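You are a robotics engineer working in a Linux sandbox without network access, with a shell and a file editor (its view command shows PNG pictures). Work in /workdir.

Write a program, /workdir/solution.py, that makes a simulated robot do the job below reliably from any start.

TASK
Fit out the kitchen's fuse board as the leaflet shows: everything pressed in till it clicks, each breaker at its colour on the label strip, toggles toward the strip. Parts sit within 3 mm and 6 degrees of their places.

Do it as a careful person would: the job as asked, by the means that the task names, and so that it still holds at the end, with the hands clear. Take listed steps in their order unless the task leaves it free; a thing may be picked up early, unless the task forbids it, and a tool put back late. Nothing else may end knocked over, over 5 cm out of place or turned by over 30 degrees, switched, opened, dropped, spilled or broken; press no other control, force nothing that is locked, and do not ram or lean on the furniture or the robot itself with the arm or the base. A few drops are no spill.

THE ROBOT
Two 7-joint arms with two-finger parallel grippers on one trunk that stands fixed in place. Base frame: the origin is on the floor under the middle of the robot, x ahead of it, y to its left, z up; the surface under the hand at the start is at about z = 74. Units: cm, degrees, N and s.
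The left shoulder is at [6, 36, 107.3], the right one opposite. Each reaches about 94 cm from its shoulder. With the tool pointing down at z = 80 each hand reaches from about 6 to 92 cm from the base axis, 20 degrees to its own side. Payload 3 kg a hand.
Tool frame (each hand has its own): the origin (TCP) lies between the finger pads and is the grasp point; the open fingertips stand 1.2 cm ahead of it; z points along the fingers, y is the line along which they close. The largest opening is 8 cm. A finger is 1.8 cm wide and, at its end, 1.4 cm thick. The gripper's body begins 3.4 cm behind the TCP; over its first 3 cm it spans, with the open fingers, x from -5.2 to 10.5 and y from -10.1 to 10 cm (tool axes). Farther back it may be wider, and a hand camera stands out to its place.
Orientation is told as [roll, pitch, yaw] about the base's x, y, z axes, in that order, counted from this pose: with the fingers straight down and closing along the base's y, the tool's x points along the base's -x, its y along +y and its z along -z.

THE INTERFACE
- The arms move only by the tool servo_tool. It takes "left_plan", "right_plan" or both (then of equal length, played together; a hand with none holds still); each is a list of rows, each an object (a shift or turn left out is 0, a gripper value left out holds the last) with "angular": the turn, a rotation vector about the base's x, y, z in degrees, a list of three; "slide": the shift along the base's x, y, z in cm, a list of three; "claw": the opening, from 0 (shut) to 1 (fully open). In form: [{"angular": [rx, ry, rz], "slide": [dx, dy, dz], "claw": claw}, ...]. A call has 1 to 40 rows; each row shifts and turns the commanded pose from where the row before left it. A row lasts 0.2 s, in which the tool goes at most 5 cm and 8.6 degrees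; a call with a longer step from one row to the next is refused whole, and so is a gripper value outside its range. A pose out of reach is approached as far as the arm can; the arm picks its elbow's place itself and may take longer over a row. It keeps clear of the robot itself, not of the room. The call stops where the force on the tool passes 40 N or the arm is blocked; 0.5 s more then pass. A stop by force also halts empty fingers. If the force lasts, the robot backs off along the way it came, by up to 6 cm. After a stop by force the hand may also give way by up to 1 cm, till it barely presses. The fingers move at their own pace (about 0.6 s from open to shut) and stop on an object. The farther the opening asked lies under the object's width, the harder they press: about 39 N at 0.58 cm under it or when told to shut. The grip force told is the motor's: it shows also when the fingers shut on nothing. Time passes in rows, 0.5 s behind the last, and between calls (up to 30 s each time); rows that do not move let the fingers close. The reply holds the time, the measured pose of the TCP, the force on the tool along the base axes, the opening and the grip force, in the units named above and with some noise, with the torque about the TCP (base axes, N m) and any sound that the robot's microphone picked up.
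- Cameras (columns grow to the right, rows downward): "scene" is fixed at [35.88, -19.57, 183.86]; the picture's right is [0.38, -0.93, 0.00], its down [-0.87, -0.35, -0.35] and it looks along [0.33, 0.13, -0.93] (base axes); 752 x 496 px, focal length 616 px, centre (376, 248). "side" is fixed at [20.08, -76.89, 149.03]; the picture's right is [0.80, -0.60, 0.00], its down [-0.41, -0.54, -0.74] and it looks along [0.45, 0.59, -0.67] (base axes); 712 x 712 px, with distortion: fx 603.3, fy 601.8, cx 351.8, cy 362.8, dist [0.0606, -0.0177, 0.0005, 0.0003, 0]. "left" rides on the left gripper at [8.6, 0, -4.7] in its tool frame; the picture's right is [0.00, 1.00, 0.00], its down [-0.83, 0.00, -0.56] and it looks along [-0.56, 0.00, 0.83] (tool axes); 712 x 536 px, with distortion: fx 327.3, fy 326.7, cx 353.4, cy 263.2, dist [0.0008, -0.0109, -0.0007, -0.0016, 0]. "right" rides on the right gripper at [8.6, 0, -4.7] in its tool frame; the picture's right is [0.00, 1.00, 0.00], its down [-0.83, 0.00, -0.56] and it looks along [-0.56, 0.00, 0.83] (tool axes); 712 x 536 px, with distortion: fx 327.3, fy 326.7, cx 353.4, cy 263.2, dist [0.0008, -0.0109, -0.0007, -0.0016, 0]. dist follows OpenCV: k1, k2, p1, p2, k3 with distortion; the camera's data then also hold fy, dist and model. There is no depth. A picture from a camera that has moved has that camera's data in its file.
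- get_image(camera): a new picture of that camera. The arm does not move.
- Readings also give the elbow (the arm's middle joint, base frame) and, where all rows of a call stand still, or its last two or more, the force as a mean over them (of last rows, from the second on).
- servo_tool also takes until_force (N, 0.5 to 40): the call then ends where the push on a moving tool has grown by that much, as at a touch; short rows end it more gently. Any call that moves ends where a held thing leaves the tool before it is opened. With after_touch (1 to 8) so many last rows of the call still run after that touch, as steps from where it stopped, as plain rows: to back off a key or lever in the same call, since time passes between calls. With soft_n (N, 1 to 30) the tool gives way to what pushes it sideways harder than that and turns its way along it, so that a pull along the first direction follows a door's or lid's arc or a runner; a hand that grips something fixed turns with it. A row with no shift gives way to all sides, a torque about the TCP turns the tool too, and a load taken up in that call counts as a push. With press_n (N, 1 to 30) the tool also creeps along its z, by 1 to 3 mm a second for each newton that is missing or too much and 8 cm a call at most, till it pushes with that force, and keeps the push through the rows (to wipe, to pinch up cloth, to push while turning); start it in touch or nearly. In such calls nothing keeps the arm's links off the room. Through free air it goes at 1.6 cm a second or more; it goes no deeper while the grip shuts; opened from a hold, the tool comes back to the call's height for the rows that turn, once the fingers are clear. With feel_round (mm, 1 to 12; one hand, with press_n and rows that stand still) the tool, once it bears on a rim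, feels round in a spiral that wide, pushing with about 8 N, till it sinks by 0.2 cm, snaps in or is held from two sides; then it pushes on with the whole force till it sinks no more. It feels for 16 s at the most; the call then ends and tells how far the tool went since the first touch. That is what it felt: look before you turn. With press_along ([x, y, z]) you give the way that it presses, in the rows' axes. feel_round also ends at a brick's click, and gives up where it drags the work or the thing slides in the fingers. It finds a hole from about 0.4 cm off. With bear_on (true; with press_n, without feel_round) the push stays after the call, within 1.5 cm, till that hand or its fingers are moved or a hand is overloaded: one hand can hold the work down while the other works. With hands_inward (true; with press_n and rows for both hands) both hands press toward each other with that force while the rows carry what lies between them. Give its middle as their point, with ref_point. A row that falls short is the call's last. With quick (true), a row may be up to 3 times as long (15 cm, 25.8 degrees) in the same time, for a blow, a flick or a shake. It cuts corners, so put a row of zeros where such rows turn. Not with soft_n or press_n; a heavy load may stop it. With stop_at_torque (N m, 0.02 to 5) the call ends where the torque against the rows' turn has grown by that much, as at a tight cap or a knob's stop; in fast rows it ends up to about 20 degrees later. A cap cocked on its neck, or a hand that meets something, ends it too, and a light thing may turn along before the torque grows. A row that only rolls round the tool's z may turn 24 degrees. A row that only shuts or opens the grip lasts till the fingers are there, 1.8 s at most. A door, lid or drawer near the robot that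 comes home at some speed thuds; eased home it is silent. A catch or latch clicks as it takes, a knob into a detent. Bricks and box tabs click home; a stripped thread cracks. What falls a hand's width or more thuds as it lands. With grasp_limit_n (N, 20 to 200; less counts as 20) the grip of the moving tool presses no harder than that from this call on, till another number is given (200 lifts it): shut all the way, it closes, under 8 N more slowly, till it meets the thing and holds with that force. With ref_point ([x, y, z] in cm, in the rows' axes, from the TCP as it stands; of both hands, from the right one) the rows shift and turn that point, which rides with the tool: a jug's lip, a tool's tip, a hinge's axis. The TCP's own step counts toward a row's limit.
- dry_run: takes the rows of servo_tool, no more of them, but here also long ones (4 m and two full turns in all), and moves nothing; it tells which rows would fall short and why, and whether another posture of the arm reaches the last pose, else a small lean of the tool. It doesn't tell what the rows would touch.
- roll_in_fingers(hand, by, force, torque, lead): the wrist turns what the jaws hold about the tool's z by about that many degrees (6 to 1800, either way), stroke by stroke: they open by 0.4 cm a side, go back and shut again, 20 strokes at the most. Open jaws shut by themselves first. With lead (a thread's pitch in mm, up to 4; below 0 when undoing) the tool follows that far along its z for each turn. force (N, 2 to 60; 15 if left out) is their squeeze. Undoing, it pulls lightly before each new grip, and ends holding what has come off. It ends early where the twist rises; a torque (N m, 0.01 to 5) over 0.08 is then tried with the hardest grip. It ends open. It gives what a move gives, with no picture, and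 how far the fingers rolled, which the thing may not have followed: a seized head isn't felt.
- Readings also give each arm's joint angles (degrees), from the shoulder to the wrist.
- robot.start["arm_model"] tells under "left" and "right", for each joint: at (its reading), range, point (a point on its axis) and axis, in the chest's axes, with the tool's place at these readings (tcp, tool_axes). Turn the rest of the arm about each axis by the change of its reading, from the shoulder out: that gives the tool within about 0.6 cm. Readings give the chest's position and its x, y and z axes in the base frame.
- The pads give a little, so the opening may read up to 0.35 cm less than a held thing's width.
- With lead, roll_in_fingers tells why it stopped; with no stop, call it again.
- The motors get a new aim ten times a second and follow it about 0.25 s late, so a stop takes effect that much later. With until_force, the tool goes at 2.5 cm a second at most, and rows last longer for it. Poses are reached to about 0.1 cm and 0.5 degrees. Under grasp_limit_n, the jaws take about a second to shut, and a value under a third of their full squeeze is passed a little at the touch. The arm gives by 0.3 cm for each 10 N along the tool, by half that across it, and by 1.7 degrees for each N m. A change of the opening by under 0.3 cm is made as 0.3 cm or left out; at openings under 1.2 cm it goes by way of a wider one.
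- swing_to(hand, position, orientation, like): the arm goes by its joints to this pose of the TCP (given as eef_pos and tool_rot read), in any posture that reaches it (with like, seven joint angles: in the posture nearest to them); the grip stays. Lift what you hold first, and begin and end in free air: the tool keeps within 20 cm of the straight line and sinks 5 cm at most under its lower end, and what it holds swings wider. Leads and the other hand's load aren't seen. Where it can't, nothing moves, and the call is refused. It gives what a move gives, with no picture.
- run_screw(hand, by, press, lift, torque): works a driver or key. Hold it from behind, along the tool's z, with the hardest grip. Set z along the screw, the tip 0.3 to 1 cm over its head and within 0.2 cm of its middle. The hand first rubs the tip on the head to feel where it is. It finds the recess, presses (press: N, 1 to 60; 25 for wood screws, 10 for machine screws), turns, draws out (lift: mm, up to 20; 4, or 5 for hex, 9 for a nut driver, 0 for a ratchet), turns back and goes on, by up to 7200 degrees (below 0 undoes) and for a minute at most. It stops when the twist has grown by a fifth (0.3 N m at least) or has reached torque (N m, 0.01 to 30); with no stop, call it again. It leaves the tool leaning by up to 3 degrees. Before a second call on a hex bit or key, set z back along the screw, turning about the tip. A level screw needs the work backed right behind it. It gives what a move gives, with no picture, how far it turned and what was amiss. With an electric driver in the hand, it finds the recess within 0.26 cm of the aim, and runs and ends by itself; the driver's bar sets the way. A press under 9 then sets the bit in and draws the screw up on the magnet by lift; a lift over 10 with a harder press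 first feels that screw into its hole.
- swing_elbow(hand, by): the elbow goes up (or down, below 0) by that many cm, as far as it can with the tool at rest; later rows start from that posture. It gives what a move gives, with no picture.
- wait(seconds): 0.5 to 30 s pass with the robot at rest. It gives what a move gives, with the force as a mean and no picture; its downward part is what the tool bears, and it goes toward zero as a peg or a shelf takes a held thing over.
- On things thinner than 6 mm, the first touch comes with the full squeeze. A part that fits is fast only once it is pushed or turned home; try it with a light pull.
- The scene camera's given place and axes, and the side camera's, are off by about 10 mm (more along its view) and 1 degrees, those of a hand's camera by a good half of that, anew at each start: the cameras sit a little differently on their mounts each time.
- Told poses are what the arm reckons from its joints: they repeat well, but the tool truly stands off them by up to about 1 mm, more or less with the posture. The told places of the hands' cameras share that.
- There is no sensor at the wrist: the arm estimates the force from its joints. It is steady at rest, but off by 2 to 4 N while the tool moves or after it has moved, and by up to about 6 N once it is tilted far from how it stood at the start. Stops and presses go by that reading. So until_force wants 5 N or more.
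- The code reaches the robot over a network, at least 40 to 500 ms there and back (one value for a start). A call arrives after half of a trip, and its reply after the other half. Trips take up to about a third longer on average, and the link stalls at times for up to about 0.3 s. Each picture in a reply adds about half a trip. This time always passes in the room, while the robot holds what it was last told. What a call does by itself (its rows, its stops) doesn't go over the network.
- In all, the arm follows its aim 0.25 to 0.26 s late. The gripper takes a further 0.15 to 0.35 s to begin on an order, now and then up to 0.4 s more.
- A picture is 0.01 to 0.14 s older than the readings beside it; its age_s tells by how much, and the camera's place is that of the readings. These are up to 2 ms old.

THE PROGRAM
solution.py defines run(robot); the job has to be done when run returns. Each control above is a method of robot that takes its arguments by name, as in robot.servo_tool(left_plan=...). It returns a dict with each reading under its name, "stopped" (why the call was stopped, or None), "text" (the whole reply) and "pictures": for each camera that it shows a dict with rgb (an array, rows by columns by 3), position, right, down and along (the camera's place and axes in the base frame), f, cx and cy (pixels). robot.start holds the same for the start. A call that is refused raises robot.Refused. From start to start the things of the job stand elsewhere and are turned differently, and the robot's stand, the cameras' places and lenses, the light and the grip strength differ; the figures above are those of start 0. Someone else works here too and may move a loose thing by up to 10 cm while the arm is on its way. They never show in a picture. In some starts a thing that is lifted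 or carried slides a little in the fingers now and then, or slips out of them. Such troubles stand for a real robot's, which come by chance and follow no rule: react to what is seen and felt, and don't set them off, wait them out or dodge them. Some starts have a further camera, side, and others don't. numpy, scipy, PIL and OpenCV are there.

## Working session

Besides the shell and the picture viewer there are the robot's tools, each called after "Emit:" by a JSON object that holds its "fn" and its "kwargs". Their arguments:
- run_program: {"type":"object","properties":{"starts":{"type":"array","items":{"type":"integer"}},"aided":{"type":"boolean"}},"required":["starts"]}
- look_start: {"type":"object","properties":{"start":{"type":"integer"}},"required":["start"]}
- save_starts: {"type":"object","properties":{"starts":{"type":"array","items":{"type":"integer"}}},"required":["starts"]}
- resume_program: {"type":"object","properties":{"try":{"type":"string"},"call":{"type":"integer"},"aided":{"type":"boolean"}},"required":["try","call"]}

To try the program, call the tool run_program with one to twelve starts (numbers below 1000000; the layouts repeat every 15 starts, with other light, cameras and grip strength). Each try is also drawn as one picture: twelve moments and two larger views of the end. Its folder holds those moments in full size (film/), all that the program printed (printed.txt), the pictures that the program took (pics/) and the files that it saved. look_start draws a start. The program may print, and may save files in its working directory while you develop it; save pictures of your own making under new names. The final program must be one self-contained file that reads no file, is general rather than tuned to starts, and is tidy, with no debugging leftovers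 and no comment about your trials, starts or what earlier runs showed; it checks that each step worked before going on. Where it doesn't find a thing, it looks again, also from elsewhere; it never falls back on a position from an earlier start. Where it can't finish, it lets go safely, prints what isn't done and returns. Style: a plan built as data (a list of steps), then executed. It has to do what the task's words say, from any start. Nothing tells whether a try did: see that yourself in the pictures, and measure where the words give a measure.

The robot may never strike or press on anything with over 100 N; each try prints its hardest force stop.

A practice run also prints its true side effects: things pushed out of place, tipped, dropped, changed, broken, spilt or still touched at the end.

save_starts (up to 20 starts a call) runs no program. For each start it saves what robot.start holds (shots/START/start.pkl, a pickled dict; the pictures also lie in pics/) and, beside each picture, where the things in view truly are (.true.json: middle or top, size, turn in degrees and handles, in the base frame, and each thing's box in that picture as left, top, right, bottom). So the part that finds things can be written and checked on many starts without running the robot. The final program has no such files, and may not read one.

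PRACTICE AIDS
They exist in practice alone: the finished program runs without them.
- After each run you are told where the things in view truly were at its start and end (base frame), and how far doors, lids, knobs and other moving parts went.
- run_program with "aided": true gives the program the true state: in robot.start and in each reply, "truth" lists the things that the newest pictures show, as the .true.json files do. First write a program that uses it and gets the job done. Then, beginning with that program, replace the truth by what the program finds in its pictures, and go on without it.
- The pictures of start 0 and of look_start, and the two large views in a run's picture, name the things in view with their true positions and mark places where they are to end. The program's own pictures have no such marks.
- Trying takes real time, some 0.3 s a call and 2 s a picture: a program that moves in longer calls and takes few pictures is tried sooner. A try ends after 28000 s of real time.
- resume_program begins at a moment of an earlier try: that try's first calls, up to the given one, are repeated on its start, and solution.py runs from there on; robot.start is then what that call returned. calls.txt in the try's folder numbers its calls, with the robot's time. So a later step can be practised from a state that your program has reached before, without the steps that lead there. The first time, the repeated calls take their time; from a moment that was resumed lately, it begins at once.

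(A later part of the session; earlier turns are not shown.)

```bash
cd /workdir && wc -l src/*.py && cat build.sh && cat src/60_grasp.py
```

```text
  131 src/10_geometry.py
  143 src/20_shapes.py
  169 src/30_view.py
  273 src/40_find.py
  172 src/50_arm.py
  227 src/60_grasp.py
  180 src/70_bench.py
  186 src/80_job.py
   75 src/90_debug.py
 1556 total
#!/bin/bash
cd /workdir
if [ "$1" = final ]; then cat src/[0-8]*.py > solution.py; else cat src/[0-9]*.py > solution.py; fi
python3 -m pyflakes solution.py 2>/dev/null | head; python3 -c "import ast;ast.parse(open('solution.py').read())"; wc -l solution.py

# --------------------------------------------------------- choosing a grip

TABLE = Solids.of([(0, 200, -200, 200, TABLE_Z - 5, TABLE_Z)])
EXTRA_MOVE = 6.0
# For a part that has fallen over: the turns that it can rest at, each with the leans from which it tips into that.
TURNING_OVER = {"grommet": {(0, 0, 0): [(0, 20, 0)], (0, 90, 0): [(0, 102, 0)]},
                "bar": {(0, 0, 0): [(0, 15, 0), (0, -15, 0)], (0, 90, 0): [(0, 110, 0)], (0, -90, 0): [(0, -110, 0)]},
                "module": {turn: [] for turn in ((0, 0, 0), (90, 0, 0), (-90, 0, 0), (0, 90, 0), (0, -90, 0))}}


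def grips_on(axis, span):
    """Tool poses that close along one axis of a box from all round it, the fingertips just inside its far faces."""
    box, closing = Solids.of(span), np.eye(3)[axis]
    start = np.eye(4)
    start[:3, 1:3] = np.c_[closing, UP if axis < 2 else (0, 1, 0)]
    start[:3, 0] = np.cross(start[:3, 1], start[:3, 2])
    tools = frame(turn=np.outer(np.arange(0, 360, 5), closing)) @ start @ np.array([[np.eye(4)], [HALF_TURN]])
    across, along = tools[..., :3, 0], tools[..., :3, 2]
    depth = box.half - 1.2 * abs(along) - 0.9 * abs(across)
    tools[..., :3, 3] = box.mid + np.sign(along) * depth * (abs(along) > 0.45)
    return tools.reshape(-1, 4, 4)


def handles_of(kind):
    """Where the pads can bear on a part, as rows of closing axis, box and how much less it is liked."""
    if kind == "grommet":
        return [(1, (-1.3, 1.3, -1.49, 1.49, 0.87, 1.45), 0.5), (1, (-0.9, 0.9, -1.49, 1.49, 0.3, 1.45), 0)]
    if kind.endswith("bar"):
        return ([(1, (-x, x, -3.5, 3.5, z, 1.9), cost) for x, z, cost in ((1.3, 0.3, 0), (0.5, 0.3, 1), (1.3, 0.85, 2))]
                + [(0, (-0.7, 0.7, y - 1.3, y + 1.3, z, 1.9), cost + abs(y))
                   for y in (-2.5, -1.2, 0, 1.2, 2.5) for z, cost in ((0.3, 0.5), (0.85, 2))]
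                + [(2, (-0.5, 0.5, -1.3, 1.3, 0, 2.5), 2)])
    side = SHAPES[kind].solids.half[0, 1]
    inner = (0.2 - side, side - 0.2)
    return ([(0, (-2.25, 2.25, -1.7, 1.1, 4.8, 6.6), 0), (0, (-2.25, 2.25, *inner, 4.8, 6.6), 0.5),
             (2, (-0.4, 1.6, *inner, 0.4, 6.6), 2)]
            + [(1, (-1.3, 1.3, -side, side, z, 6.6), cost) for z, cost in ((3.4, 0.3), (4.6, 1))]
            + [(1, (x - 1.3, x + 1.3, -side, side, 0.4, 3.4), 2) for x in (-2.3, 2.3)]
            + [(2, (x - 1.0, x + 1.0, *inner, 0, 4.62), 3) for x in (-3.4, 3.4)])


class Grips:
    """The ways to hold one kind of part, as tool poses in its frame by turn and grip.

    A grommet can be held at any turn. A bar can be taken by opposite corners, or askew across
    its sides, since the closing jaws then straighten it."""

    def __init__(self, kind):
        found = []
        for axis, span, cost in handles_of(kind):
            tools, width = grips_on(axis, span), span[2 * axis + 1] - span[2 * axis]
            gaps = hand_at(tools, width + 1.0).gaps(SHAPES[kind].solids, 1).reshape(len(tools), -1)
            found += [(tool, width, cost) for tool, gap in zip(tools, gaps) if gap[:6].min() > 0.1 and gap[6:].min() > 0.4]
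        found += [(frame(turn=(0, 0, turn)) @ tool, 7.05, cost + 6) for tool, width, cost in found
                  if kind.endswith("bar") and width > 6 for turn in (-15, 15)]
        tools, self.widths, costs = map(np.array, zip(*found))
        spins = np.arange(0, 360, 15 if kind == "grommet" else 360)
        self.skews = np.array((0, -15, 15, -30, 30, -45, 45) if kind.endswith("bar") else 0 * spins, float)[:, None]
        self.tools = frame(turn=spins[:, None, None] * UP) @ tools
        skews, off_centre = abs(self.skews), np.hypot(*tools[:, :2, 3].T)
        self.openings = np.minimum(self.widths + 1.6 + 3 * np.tan(np.radians(skews)), FULL_OPENING)
        self.costs = np.where(skews > np.select([self.widths > 2.8, abs(tools[:, 1, 3]) > 1.8], [0, 30], 45), np.inf,
                              costs + 3 * (skews > 0) + (skews / 12) ** 2)
        # Pressing home wants a push through the part's middle, and the camera above the part.
        slant, by_corners = tilt_of(tools) - (20 if kind == "grommet" else 10), abs(tools[:, :3, 1]).max(1) < 0.99
        self.pressing = 10 * np.maximum(off_centre - 1, 0) + (np.maximum(slant, 0) / 4) ** 2 + 100 * by_corners

    def at(self, pose):
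        tools = pose @ self.tools
        return nudged(tools, self.skews[..., None] * (0, 0, 0, 0, 0, 1), tools[..., :3, 3])


GRIPS = {kind: Grips(kind) for kind in SHAPES}


@dataclass
class Move:
    """One arm takes a part and brings it to a goal, which is its seat or a stop on the table."""
    arm: Arm
    part: Part
    choice: int
    approach: np.ndarray
    opening: float
    grip: np.ndarray
    width: float
    goal: np.ndarray
    seats: bool
    cost: float

    @property
    def ends(self):
        """The tool's poses as it takes the part and as it leaves it."""
        return self.part.pose @ self.approach, self.goal @ self.grip


@dataclass
class Planner:
    """Chooses the next move among the things as they stand, shunning pairs of (arm, tool pose) that failed."""
    arms: list
    table: tuple
    ground: Solids
    fixed: Solids
    parts: list
    shunned: list

    def obstacles(self, *without):
        return self.fixed + solids_of(part for part in self.parts if part not in without)

    def crowding(self, solids, obstacles):
        gaps = solids.gaps(obstacles, 0.9)
        return np.where((gaps < 0.15) | (solids.gaps(self.ground, 0.1) < 0.08), np.inf, (0.9 - gaps) ** 2)

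    def ease(self, kind, pose, obstacles, taking=False, wanted=True):
        """The cost of holding a part at a pose, by arm, turn and grip."""
        grips = GRIPS[kind]
        tools = grips.at(pose)
        costs = np.full((len(self.arms), *grips.costs.shape), np.inf)
        live = np.isfinite(grips.costs) & wanted & ((grips.skews == 0) | taking)
        live &= (tools[..., 2, 2] < -0.4) & (abs(tools[..., 2, 1]) < 0.7)
        costs[:, live] = np.array([arm.strain(tools[live]) for arm in self.arms]) + grips.costs[live] / 2
        live = np.isfinite(costs).any(0)
        hands = hand_at(tools[live], grips.openings[live], np.broadcast_to(grips.widths, live.shape)[live])
        hands = hands.grown(np.tile(0.2 * (FINGER_SIDES == 0), live.sum())[:, None])
        costs[:, live] += self.crowding(hands, obstacles).reshape(-1, len(HAND)).sum(1)
        for arm, arm_costs in zip(self.arms, costs):
            live = np.isfinite(arm_costs)
            arm_costs[live] += self.crowding(arm.forearm(tools[live]), obstacles)
        for arm, failed in self.shunned:
            unlike = np.linalg.norm((tools - failed)[..., :3, :] * (1, 1, 1, 0.1), axis=(-2, -1))
            costs[self.arms.index(arm)] += EXTRA_MOVE * np.maximum(1.5 - 2 * unlike, 0)
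        return costs

    def able(self, costs):
        return [arm for arm, arm_costs in zip(self.arms, costs) if arm_costs.min() <= costs.min() + EXTRA_MOVE]

    def spots(self, part, obstacles, arm_sets, avoid, count):
        """Roomy places on the table within easy reach of one arm of each set, and what each costs."""
        points, margin = self.table[0][::3, ::3].reshape(-1, 3), self.table[1][::3, ::3].ravel()
        points, margin = points[margin > 4], margin[margin > 4]
        ample = 9 if part.standing else 13
        room = Solids.of([(0, 0, 0, 0, 0, 5)]).at(frame(points)).gaps(obstacles, ample)
        costs = (ample - room) ** 2 / 16 + np.maximum(ample - margin, 0) ** 2 / 8 + np.linalg.norm(points - part.centre, axis=1) / 25
        if avoid is not None:
            costs += np.maximum(20 - np.linalg.norm(points - avoid, axis=1), 0)
        reach = [np.min([np.hypot(*(points - arm.shoulder).T[:2]) for arm in arms], 0) for arms in arm_sets]
        merit, chosen = costs + (np.maximum(np.array(reach) - 85 + ample, 0) ** 2).sum(0) / 2, []
        for _ in range(count):
            chosen.append(merit.argmin())
            merit[np.linalg.norm(points - points[chosen[-1]], axis=1) < 4] = np.inf
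        return list(zip(points[chosen], costs[chosen]))

    def stops(self, part, ends, avoid=None):
        """Poses on the table that suit the grips used at the ends, with the costs of leaving and of retaking there."""
        obstacles, arm_sets = self.obstacles(part), [self.able(costs) for costs in ends]
        wanted = np.full(len(GRIPS[part.kind].widths), not part.standing)
        for costs in ends:
            wanted[np.argsort(costs.min((0, 1)))[:25]] = True
        if part.standing:
            rests, spots = {(0, 0, 0): []}, self.spots(part, obstacles, arm_sets, avoid, 10)
        else:
            rests = TURNING_OVER[part.kind.split()[-1]]
            spots = [spot for sets in (arm_sets, arm_sets[:1], arm_sets[-1:]) for spot in self.spots(part, obstacles, sets, avoid, 3)]
        stops, yaws = [], range(0, 360, 360 if part.standing and part.kind == "grommet" else 30)
        for (point, cost), yaw, (rest, leans) in itertools.product({tuple(p): c for p, c in spots}.items(), yaws, rests.items()):
            poses = flat(0, 0, yaw) @ frame(turn=[rest, *leans])
            poses = on_table(part.shape, frame(point - poses[:, :3, :3] @ part.shape.centre) @ poses)
            if part.shape.solids.at(poses).gaps(obstacles, 1).min() >= 1:
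                costs = [self.ease(part.kind, pose, obstacles, wanted=wanted) + cost / 2 for pose in poses]
                stops += [(pose, leaving + 2 * (leaving is not costs[0]), costs[0]) for pose, leaving in zip(poses, costs)]
        return stops

    def cheapest(self, part, taking, goals, seat=None):
        """The best move, given the cost of taking the part and pairs of (pose, cost of leaving it there)."""
        grips = GRIPS[part.kind]
        totals = np.array([costs.min(1) for _, costs in goals]) + taking.min(1)
        goal, arm, choice = np.unravel_index(totals.argmin(), totals.shape)
        pose, leaving = goals[goal]
        here, there = ((costs[arm, :, choice].argmin(), choice) for costs in (taking, leaving))
        return Move(self.arms[arm], part, choice, np.linalg.inv(part.pose) @ grips.at(part.pose)[here], grips.openings[here],
                    grips.at(np.eye(4))[there], grips.widths[choice], pose, pose is seat, totals.min())

    def taking(self, part, *without):
        return self.ease(part.kind, part.pose, self.obstacles(part, *without), taking=True)

    def put_aside(self, part, taking, avoid=None):
        """The move that brings a part to a roomy place on the table, away from a point if one is given."""
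        goals = [(pose, leaving) for pose, leaving, _ in self.stops(part, [taking], avoid)]
        return self.cheapest(part, taking, [(part.pose, taking + 100), *goals])

    def refuge(self, move):
        """The tool's pose for putting down a part that is held and cannot go on."""
        holding = np.full((len(self.arms), *GRIPS[move.part.kind].costs.shape), np.inf)
        holding[self.arms.index(move.arm), 0, move.choice] = 0
        return self.put_aside(move.part, holding).ends[1]

    def next_move(self, kind, seat):
        """The first move of the easiest way to bring any part of this kind to a seat."""
        ways = [(part, self.taking(part), 1.5 * self.ease(kind, seat, self.obstacles(part)) + GRIPS[kind].pressing)
                for part in self.parts if part.kind == kind]
        moves = [self.cheapest(part, taking, [(seat, seating)], seat) for part, taking, seating in ways]
        for way in sorted(ways, key=lambda way: way[1].min()):
            if min(move.cost for move in moves) < 2 * EXTRA_MOVE:
                break
            moves.append(self.detour(*way, seat))
        return min(moves, key=lambda move: move.cost)

    def detour(self, part, taking, seating, seat):
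        """The first move of the easiest way to a seat by stops on the table, or with neighbours moved first."""
        goals, freely = [(seat, seating)], self.taking(part, *self.parts)
        stops = self.stops(part, [np.minimum(taking, freely + 2 * EXTRA_MOVE), seating])
        for _ in range(4):
            onward = np.min([costs.min(1) for _, costs in goals], 0)
            goals[1:] = [(pose, leaving + (retaking.min(1) + onward).min() + EXTRA_MOVE) for pose, leaving, retaking in stops]
        best, least = self.cheapest(part, taking, goals, seat), self.cheapest(part, freely, goals).cost
        others = sorted((p for p in self.parts if p is not part), key=lambda p: np.linalg.norm(p.centre - part.centre))
        for blockers in itertools.chain(*(itertools.combinations(others[:6], count) for count in (1, 2, 3))):
            extra = 2 * EXTRA_MOVE * len(blockers)
            if least + extra >= best.cost:
                break
            cost = self.cheapest(part, self.taking(part, *blockers), goals).cost + extra
            if cost < best.cost:
                first = min((self.put_aside(blocker, self.taking(blocker), part.centre) for blocker in blockers),
                            key=lambda move: move.cost)
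                if first.cost < 100:
                    best, best.cost = first, cost
        return best
```

```bash
cd /workdir && cat src/80_job.py
```

```text
# ----------------------------------------------------------------- the job

BAR_COLOURS = ("green", "blue", "blue")  # from left to right, as the leaflet shows them
TALLEST_PART = Solids.of([(0, 200, -200, 200, TABLE_Z - 5, TABLE_Z + 7.3)])


@dataclass
class Step:
    """A kind of part to be pressed into a seat, which is a pose in the board's frame."""
    kind: str
    seat: np.ndarray
    place: str


def make_plan(labels):
    """The leaflet's steps in its order: grommets, bars, then the modules from left to right."""
    rows = list(zip((10, 0, -10), ("left", "middle", "right"), BAR_COLOURS))
    return ([Step("grommet", frame((HOLE_X, y, FLOOR - 0.75)), f"{name} hole") for y, name, _ in rows]
            + [Step(f"{colour} bar", frame((RIB_X, y, FLOOR)), f"{name} rib") for y, name, colour in rows]
            + [Step(f"{colour} module", frame((RAIL_X, y, FLOOR + 0.2)), f"label {number} of the strip")
               for number, (colour, y) in enumerate(labels, 1)])


class Fitter:
    """Carries out steps: takes parts, brings them over and presses them home."""

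    def __init__(self, bench):
        self.bench, self.shunned, self.doubted = bench, [], []

    def choose(self, step):
        """The easiest next move toward a step that the arm can really make."""
        bench = self.bench
        planner = Planner(bench.arms, bench.table, bench.ground, bench.fixed, bench.loose, self.shunned)
        if all(part.kind != step.kind for part in bench.loose):
            raise Trouble(f"no {step.kind} was found")
        for _ in range(8):
            move = planner.next_move(step.kind, bench.board @ step.seat)
            if not np.isfinite(move.cost):
                break
            bench.make_room_for(move.arm)
            taking, leaving = move.ends
            way = raised(taking, 10), taking, raised(taking, 10), raised(leaving, 10), leaving
            if move.arm.can_follow(*way):
                return move
            self.shunned.append((move.arm, leaving if move.arm.can_follow(*way[:3]) else taking))
        raise Trouble(f"no grip on the {step.kind} was found")

    def travel(self, arm, tool, carried=None, grip=None):
        """Brings the tool above a pose, at the least height that clears everything on the way."""
        obstacles = self.bench.things(carried) + TALLEST_PART
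        for height in np.arange(max(tool[2, 3] + 3, TABLE_Z + 9), TABLE_Z + 36, 0.7):
            waypoints = raised(arm.pose, max(height - arm.pose[2, 3], 0)), raised(tool, height - tool[2, 3])
            path = arm.path(*waypoints)
            moving = hand_at(path, FULL_OPENING, 0) + arm.forearm(path)
            if carried:
                moving += carried.shape.solids.grown(0.6).at(path @ np.linalg.inv(grip))
            if moving.gaps(obstacles, 1).min() >= 1:
                arm.go(*waypoints)
                return arm.raise_elbow()
        raise Trouble("there is no clear way")

    def reach(self, move):
        """Brings the open hand over the part and looks at it; returns whether the move still suits its pose."""
        arm, part, planned = move.arm, move.part, move.part.pose
        arm.open(move.opening)
        self.travel(arm, part.pose @ move.approach)
        if not self.bench.check_place(arm, part) and all(np.linalg.norm(part.centre - p) > 0.5 for p in self.doubted):
            self.doubted.append(part.centre)
            raise Trouble(f"the {part.kind} is not where it was seen")
        return np.linalg.norm((part.pose - planned)[:3] * (4, 4, 4, 1)) < 0.8

    def take(self, move):
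        arm, part = move.arm, move.part
        tool = part.pose @ move.approach
        arm.go(raised(tool, arm.pose[2, 3] - tool[2, 3]), within=0.15)
        if arm.lower(tool, stride=0.5):
            raise Trouble(f"the hand met something on its way down to the {part.kind}")
        arm.go(tool, within=0.15, until_force=8)
        arm.open(0)
        part.pose = arm.pose @ np.linalg.inv(move.grip)
        if abs(arm.reading("opening") - move.width) > 0.45:
            raise Trouble(f"the fingers did not close on the {part.kind} as they should")

    def sight(self, move):
        """Measures the hold and the goal in one picture; returns the goal."""
        view = self.bench.look(move.arm)
        move.grip = self.bench.check_hold(move.arm, view, move.part, move.grip)
        if not move.seats:
            return move.goal
        held = move.part.shape.solids.at(move.arm.pose @ np.linalg.inv(move.grip))
        return self.bench.check_seat(view, move.goal, (solids_of(self.bench.fitted + self.bench.loose) + held).grown(0.2))

    def set_down(self, move):
        arm = move.arm
        self.travel(arm, move.goal @ move.grip, move.part, move.grip)
        tool = self.sight(move) @ move.grip
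        arm.go(raised(tool, arm.pose[2, 3] - tool[2, 3]))
        if not (arm.lower(raised(tool, 0.6), stride=0.5) or arm.lower(raised(tool, -0.8))):
            raise Trouble(f"the {move.part.kind} did not meet the table")
        arm.open(move.width + 1.6)
        arm.lift()
        move.part.pose = come_to_rest(move.part.shape, move.goal)

    def press_home(self, move):
        arm, is_module = move.arm, move.part.kind.endswith("module")
        aside, hover = frame((0, -0.4 * is_module, 0)), 2.8 if is_module else 1.5
        self.travel(arm, move.goal @ aside @ move.grip, move.part, move.grip)
        tool = self.sight(move) @ aside @ move.grip
        arm.go(raised(tool, arm.pose[2, 3] - tool[2, 3]), within=0.15)
        arm.lower(raised(tool, hover), stride=0.5)
        for _ in range(3):
            tool = self.sight(move) @ frame((0, -0.03 * is_module, 0)) @ move.grip
            arm.clicked = False
            arm.go(raised(tool, hover), within=0.05, until_force=12)
            arm.lower(raised(tool, -0.1))
            if arm.pose[2, 3] - tool[2, 3] > 0.3:
                arm.feel()
            miss = arm.pose[:3, 3] - tool[:3, 3]
            if miss[2] < 0.45 and np.hypot(*miss[:2]) < 0.6 and not arm.press():
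                arm.play([{"slide": [0, 0, -0.2]}] * 4 + [{}])
            if arm.clicked:
                arm.open(move.width + 1.6)
                arm.lift()
                self.bench.loose.remove(move.part)
                self.bench.fitted.append(Part(move.part.kind, move.goal))
                return
            arm.lift()
        raise Trouble(f"the {move.part.kind} did not click")

    def let_go(self, move):
        """Puts a part that is still held back where it was taken, and gets the hand clear."""
        arm = move.arm
        with suppress(Trouble):
            if arm.holding:
                self.travel(arm, move.part.pose @ move.grip, move.part, move.grip)
        with suppress(Trouble):
            if arm.holding:
                arm.lower(raised(arm.pose, TABLE_Z - arm.pose[2, 3]), stride=0.4)
        arm.open(max(move.width + 1.6, arm.reading("opening")))
        with suppress(Trouble):
            arm.go(raised(arm.pose, max(TABLE_Z + 14 - arm.pose[2, 3], 0)))

    def carry_out(self, step, kinds):
        """Makes moves till the step's part is home. After any trouble, the parts of these kinds are sought anew."""
        troubles, self.shunned, self.doubted = 0, [], []
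        for _ in range(16):
            move = None
            try:
                move = self.choose(step)
                if not self.reach(move):
                    continue
                self.take(move)
                if move.seats:
                    return self.press_home(move)
                self.set_down(move)
            except Trouble as trouble:
                troubles += 1
                if move:
                    self.shunned.append((move.arm, move.ends[0]))
                    self.let_go(move)
                if troubles > 6:
                    raise
                print(f"{step.place}: {trouble}; looking again.")
                self.bench.survey(kinds)
        raise Trouble("too many moves were needed")


def run(robot):
    bench, plan = Bench(robot), None
    try:
        views = bench.find_board()
        labels = bench.learn_room(views)
        if not labels:
            raise Trouble("the label strip could not be read")
        plan = make_plan(labels)
        bench.survey([step.kind for step in plan], views)
        fitter = Fitter(bench)
        while plan:
            fitter.carry_out(plan[0], [step.kind for step in plan])
            plan.pop(0)
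        print("All parts clicked home.")
    except Trouble as trouble:
        print(f"Stopped: {trouble}. Not fitted:", "; ".join(f"{s.kind} at {s.place}" for s in plan) if plan else "everything")
    with suppress(Trouble):
        bench.make_room_for(None)
```

```bash
cd /workdir && cat src/10_geometry.py src/20_shapes.py
```

```text
import itertools
from contextlib import suppress
from dataclasses import dataclass

import cv2
import numpy as np
from scipy import ndimage
from scipy.spatial.transform import Rotation

# ---------------------------------------------------------------- geometry

TABLE_Z = 74.0
UP = np.array([0.0, 0.0, 1.0])
CORNERS = np.array(list(itertools.product((-1.0, 1.0), repeat=3)))


def frame(shift=(0, 0, 0), turn=(0, 0, 0)):
    """A 4x4 pose (or a stack of them) from a shift and a rotation vector in degrees."""
    shift, turn = np.broadcast_arrays(np.asarray(shift, float), np.asarray(turn, float))
    pose = np.tile(np.eye(4), shift.shape[:-1] + (1, 1))
    pose[..., :3, :3] = Rotation.from_rotvec(np.radians(turn).reshape(-1, 3)).as_matrix().reshape(turn.shape + (3,))
    pose[..., :3, 3] = shift
    return pose


def flat(x, y, yaw=0.0, z=TABLE_Z):
    return frame((x, y, z), (0, 0, yaw))


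def apply(pose, points):
    return np.asarray(points, float) @ pose[:3, :3].T + pose[:3, 3]


def nudged(pose, change, pivot=None):
    """The pose shifted by change[:3] and turned by change[3:] about a point, in base axes."""
    pivot = pose[:3, 3] if pivot is None else pivot
    change = np.asarray(change, float)
    return frame(pivot + change[..., :3], change[..., 3:]) @ frame(-pivot) @ pose


def raised(pose, height):
    return frame(height * UP) @ pose


def turn_between(start, end):
    return np.degrees(Rotation.from_matrix(end[:3, :3] @ start[:3, :3].T).as_rotvec())


def yaw_of(pose):
    return np.degrees(np.arctan2(pose[1, 0] - pose[0, 1], pose[0, 0] + pose[1, 1]))


def unit(vectors):
    return vectors / np.maximum(np.linalg.norm(vectors, axis=-1, keepdims=True), 1e-9)


@dataclass
class Solids:
    """Oriented boxes; one marked round is the cylinder inside its box."""
    mid: np.ndarray
    axes: np.ndarray
    half: np.ndarray
    round: np.ndarray

    @staticmethod
    def of(spans, round_ones=False):
        """From rows of (x0, x1, y0, y1, z0, z1)."""
        spans = np.array(spans, float).reshape(-1, 3, 2)
        return Solids(spans.mean(2), np.tile(np.eye(3), (len(spans), 1, 1)),
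                      abs(spans[..., 1] - spans[..., 0]) / 2, np.full(len(spans), round_ones))

    def __add__(self, other):
        return Solids(*(np.concatenate(pair) for pair in zip(vars(self).values(), vars(other).values())))

    def __len__(self):
        return len(self.mid)

    def __getitem__(self, which):
        return Solids(*(values[which] for values in vars(self).values()))

    def at(self, poses):
        """The solids at a pose, or a copy of them at each of a stack of poses."""
        poses = poses.reshape(-1, 1, 4, 4)
        turns = poses[..., :3, :3]
        mid = (turns @ self.mid[..., None])[..., 0] + poses[..., :3, 3]
        return Solids(mid.reshape(-1, 3), (turns @ self.axes).reshape(-1, 3, 3),
                      np.tile(self.half, (len(poses), 1)), np.tile(self.round, len(poses)))

    def grown(self, margin):
        return Solids(self.mid, self.axes, np.maximum(self.half + margin, 1e-3), self.round)

    def corners(self):
        return (self.mid[:, None] + (CORNERS * self.half[:, None]) @ self.axes.transpose(0, 2, 1)).reshape(-1, 3)

    def contains(self, points):
        local = (points[None] - self.mid[:, None]) @ self.axes / self.half[:, None]
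        outside_round = self.round[:, None] & (np.hypot(local[..., 0], local[..., 1]) > 1)
        return ((abs(local) < 1).all(2) & ~outside_round).any(0)

    def entry(self, origin, rays):
        """For each solid and ray, the multiple of the ray at which it enters (inf if it misses)."""
        start = (origin - self.mid)[:, None] @ self.axes
        along = rays @ self.axes + 1e-9
        middle, spread = -start / along, self.half[:, None] / abs(along)
        near, far = (middle - spread).max(2), (middle + spread).min(2)
        for i in np.flatnonzero(self.round):
            p, d = start[i, 0, :2], along[i, :, :2]
            a, b = (d * d).sum(1), d @ p
            root = np.sqrt(np.maximum(b * b - a * (p @ p - self.half[i, 0] ** 2), 0))
            near[i], far[i] = np.maximum(near[i], (-b - root) / a), np.minimum(far[i], (root - b) / a)
        return np.where((near < far) & (far > 0), near, np.inf)

    def hides(self, origin, points):
        return (self.entry(origin, points - origin) < 1).any(0)

    def gaps(self, other, enough):
        """Each box's clearance from the other boxes by separating axes (below 0: overlap), at most `enough`."""
        extent = [(abs(s.axes) * s.half[:, None]).sum(2) for s in (self, other)]
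        offset = other.mid[None] - self.mid[:, None]
        i, j = np.nonzero((abs(offset) < extent[0][:, None] + extent[1][None] + enough).all(2))
        a, b = self.axes[i].transpose(0, 2, 1), other.axes[j].transpose(0, 2, 1)
        lines = unit(np.concatenate([a, b, np.cross(a[:, :, None], b[:, None]).reshape(-1, 9, 3)], 1))
        reach = sum((abs(lines @ s.axes[k]) * s.half[k][:, None]).sum(2) for s, k in ((self, i), (other, j)))
        apart = abs((lines * offset[i, j][:, None]).sum(2)) - reach
        gaps = np.full(len(self), float(enough))
        np.minimum.at(gaps, i, np.where(abs(lines).sum(2) > 0.5, apart, -np.inf).max(1))
        return gaps


NOTHING = Solids.of([])

# ------------------------------------------------------------------ shapes
# Every shape has x toward the back of the board, y to the left and z up, as it is when fitted.

MATERIALS = ("wood", "grey", "black", "red", "orange", "green", "blue", "purple", "brass")
PITCH = 1.8
RAIL_X, RIB_X, HOLE_X, STRIP_X = -3.5, 3.6, 8.2, -8.65
FLOOR, RIM = 1.55, 4.0


def line(start, end, facing=(0, 0, 0), count=None):
    """Outline samples, as rows of point, tangent and the side from which they may be seen."""
    start, end = np.array(start, float), np.array(end, float)
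    count = count or round(np.clip(np.linalg.norm(end - start) / 0.2, 2, 10))
    points = start + (end - start) * (np.arange(count)[:, None] + 0.5) / count
    return np.stack(np.broadcast_arrays(points, unit(end - start), facing), 1)


def circle(centre, radius, facing=0, count=32):
    angle = np.arange(count) * 2 * np.pi / count
    out = np.c_[np.cos(angle), np.sin(angle), np.zeros(count)]
    return np.stack([np.add(centre, radius * out), np.cross(UP, out), facing * out], 1)


def edges_of(mid, half):
    return [line(mid + a * half, mid + b * half)
            for a, b in itertools.combinations(CORNERS, 2) if (a != b).sum() == 1]


def skin_of(mid, half, is_round, spacing):
    """Surface samples, as rows of point and of normal times area."""
    rows = []
    for axis, side in itertools.product([2] if is_round else range(3), (-1, 1)):
        counts = np.maximum(1, np.round(2 * half / spacing)).astype(int)
        counts[axis] = 1
        grid = (2 * np.indices(counts).reshape(3, -1).T + 1) / counts - 1
        grid[:, axis] = side
        area = 4 * half.prod() / half[axis] / len(grid)
        rows += [(mid + g * half, side * area * np.eye(3)[axis])
                 for g in grid if not is_round or np.hypot(*g[:2]) < 1]
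    if is_round:
        count = round(2 * np.pi * half[0] / spacing)
        rows += [(point, out * 4 * np.pi * half[0] * half[2] / count)
                 for point, _, out in circle(mid, half[0], 1, count)]
    return np.array(rows)


class Shape:
    """Solids with a material each. The first solid is the one that the thing is told by."""

    def __init__(self, blocks, outline=None, marks=(), round_ones=False, spacing=0.75):
        self.solids = Solids.of([block[1:] for block in blocks], round_ones)
        self.materials = np.array([MATERIALS.index(block[0]) for block in blocks])
        self.core, corners = self.solids.grown(-0.04), self.solids.corners()
        self.centre = (corners.min(0) + corners.max(0)) / 2
        each = list(zip(self.solids.mid, self.solids.half, self.solids.round))
        self.outline = np.concatenate([*(outline or [e for mid, half, _ in each for e in edges_of(mid, half)]), *marks])
        skins = [skin_of(*solid, np.minimum(spacing, 1.5 * np.median(solid[1]))) for solid in each]
        skins = [s[~self.solids.contains(s[:, 0] + 0.05 * unit(s[:, 1]))] for s in skins]
        self.skin = np.concatenate(skins)
        self.skin_materials = np.repeat(self.materials, [len(s) for s in skins])
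        self.skin[self.skin_materials == MATERIALS.index("brass"), 1] *= (0.3, 0.3, 0)  # its top looks much like wood


def module_shape(colour, units):
    side = units * PITCH / 2 - 0.05
    blocks = [("grey" if colour == "white" else colour, -2.23, 2.23, -side, side, 4.62, 6.6),
              ("grey", -4.07, 4.07, -side, side, 0.42, 4.62),
              ("grey", -4.07, -1.8, -side, side, 0, 0.42),
              ("grey", 1.8, 4.07, -side, side, 0, 0.42)]
    if colour != "white":
        blocks.append(("grey" if units > 1 else "black", -1.48, -0.74, 0.25 - side, side - 0.25, 6.6, 7.27))
    shape = Shape(blocks)
    shape.outline[:, 0, 2] = shape.outline[:, 0, 2].clip(0.13)  # its feet are rounded
    return shape


def bar_shape(colour):
    screws = [circle((0, 0.9 * i, 2.72), 0.24, count=8) for i in range(-3, 4)]
    return Shape([(colour, -0.69, 0.69, -3.47, 3.47, 0, 1.87), ("brass", -0.37, 0.37, -3.26, 3.26, 1.87, 2.5)],
                 marks=screws, spacing=(0.35, 0.8, 0.6))


def grommet_shape():
    outline = [circle(1.65 * UP, 1.48, -1, 48), circle(0.7 * UP, 1.47, 1, 48), circle(0.08 * UP, 0.95, 1),
               circle(1.76 * UP, 0.79, count=16)]
    return Shape([("black", -1.48, 1.48, -1.48, 1.48, 0.7, 1.65), ("black", -0.95, 0.95, -0.95, 0.95, 0, 0.7)],
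                 outline, round_ones=True, spacing=0.45)


def board_shape():
    blocks = [("grey", -11, 11, -17, 17, 1.16, FLOOR),
              ("grey", -11, -8.36, -17, 17, FLOOR, RIM + 0.1),
              ("grey", 10.75, 11, -17, 17, FLOOR, RIM),
              ("grey", RAIL_X - 1.75, RAIL_X + 1.75, -14.46, 14.46, FLOOR, 2.3)]
    outline = []
    for s in (-1, 1):
        blocks += [("grey", -11, 11, s * 16.75, s * 17, FLOOR, RIM),
                   ("grey", RAIL_X - 2.2, RAIL_X + 2.2, s * 14.46, s * 15.24, FLOOR, RIM + 0.05),
                   ("wood", -12.5, 12.5, s * 13, s * 16, 0, 1.16)]
        for height, facing in ((RIM, -s), (1.16, s)):
            outline += [line((s * 11, -17, height), (s * 11, 17, height), (facing, 0, 0), 42),
                        line((-11, s * 17, height), (11, s * 17, height), (0, facing, 0), 37)]
        outline += [line((RAIL_X + s * 1.71, -14, 2.3), (RAIL_X + s * 1.71, 14, 2.3), (-s, 0, 0), 35),
                    line((STRIP_X + s * 0.285, -14.4, RIM + 0.1), (STRIP_X + s * 0.285, 14.4, RIM + 0.1), count=32)]
    for y in (-10, 0, 10):
        blocks.append(("grey", RIB_X - 0.2, RIB_X + 0.2, y - 2, y + 2, FLOOR, 2.15))
        outline.append(circle((HOLE_X, y, FLOOR), 1.0, 1))
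        outline += [line((RIB_X - 0.15, y + s * 2.02, 1.95), (RIB_X + 0.15, y + s * 2.02, 1.95), count=3) for s in (-1, 1)]
    shape = Shape(blocks, outline, spacing=3.0)
    shape.outline[:, 0, 2] -= 0.06  # its edges are rounded
    shape.core.mid = shape.core.mid - 0.06 * UP
    return shape


def hand_at(tools, opening, closing_to=None):
    """The hand's solids at each tool pose. With closing_to, the fingers also fill their way to that opening."""
    hands = HAND.at(tools)
    closing_to = opening if closing_to is None else closing_to
    middle, travel = (np.broadcast_to(a, tools.shape[:-2]).ravel() for a in (opening + closing_to, opening - closing_to))
    hands.mid += hands.axes[..., 1] * np.outer(middle / 4, FINGER_SIDES).reshape(-1, 1)
    hands.half[:, 1] += np.outer(travel / 4, abs(FINGER_SIDES)).ravel()
    return hands


# In the tool frame: three pieces of each shut finger, then the body, its upper part, the camera and the wrist.
HAND = Solids.of([(-x, x, side * inner, side * outer, z0, z1) for x, inner, outer, z0, z1 in
                  ((0.9, 0, 1.4, -0.9, 1.2), (1.0, 0.8, 2.0, -2.1, -0.9), (1.05, 0.6, 2.7, -3.4, -2.1)) for side in (-1, 1)]
                 + [(-2.2, 2.2, -10.1, 10.1, -6.4, -3.4), (-2.6, 2.6, -10.3, 10.3, -10.5, -5.6),
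                    (-5.2, 10.8, -1.7, 1.7, -10.5, -5.0), (-4.8, 4.8, -4.8, 4.8, -26, -9.5)])
FINGER_SIDES = np.sign(HAND.mid[:, 1])
MODULE_UNITS = {"red": 2, "black": 2, "purple": 1, "blue": 1, "orange": 1, "green": 1, "white": 1}
SHAPES = {f"{colour} module": module_shape(colour, units) for colour, units in MODULE_UNITS.items()}
SHAPES.update({f"{colour} bar": bar_shape(colour) for colour in ("green", "blue")})
SHAPES["grommet"] = grommet_shape()
BOARD = board_shape()
# What looks unlike the rest of the tray: its label strip, its end stops and its holes.
BOARD_MARKINGS = (Solids.of([(-11, -8.36, -15, 15, RIM, RIM + 0.1)]
                            + [(RAIL_X - 2.2, RAIL_X + 2.2, s * 14.46, s * 15.24, FLOOR, RIM) for s in (-1, 1)])
                  + Solids.of([(HOLE_X - 1, HOLE_X + 1, y - 1, y + 1, 1.16, FLOOR) for y in (-10, 0, 10)], True)).grown(0.15)
LEAFLET = Shape([("grey", 0, 0.3, -20.2, 20.2, 0, 31.5)], spacing=2.0)
LEAFLET_FOOT = Solids.of([(0.5, 20, -20.2, 20.2, 0, 0.5)])
LEAFLET_LEAN = frame(turn=(0, 28, 0))
```

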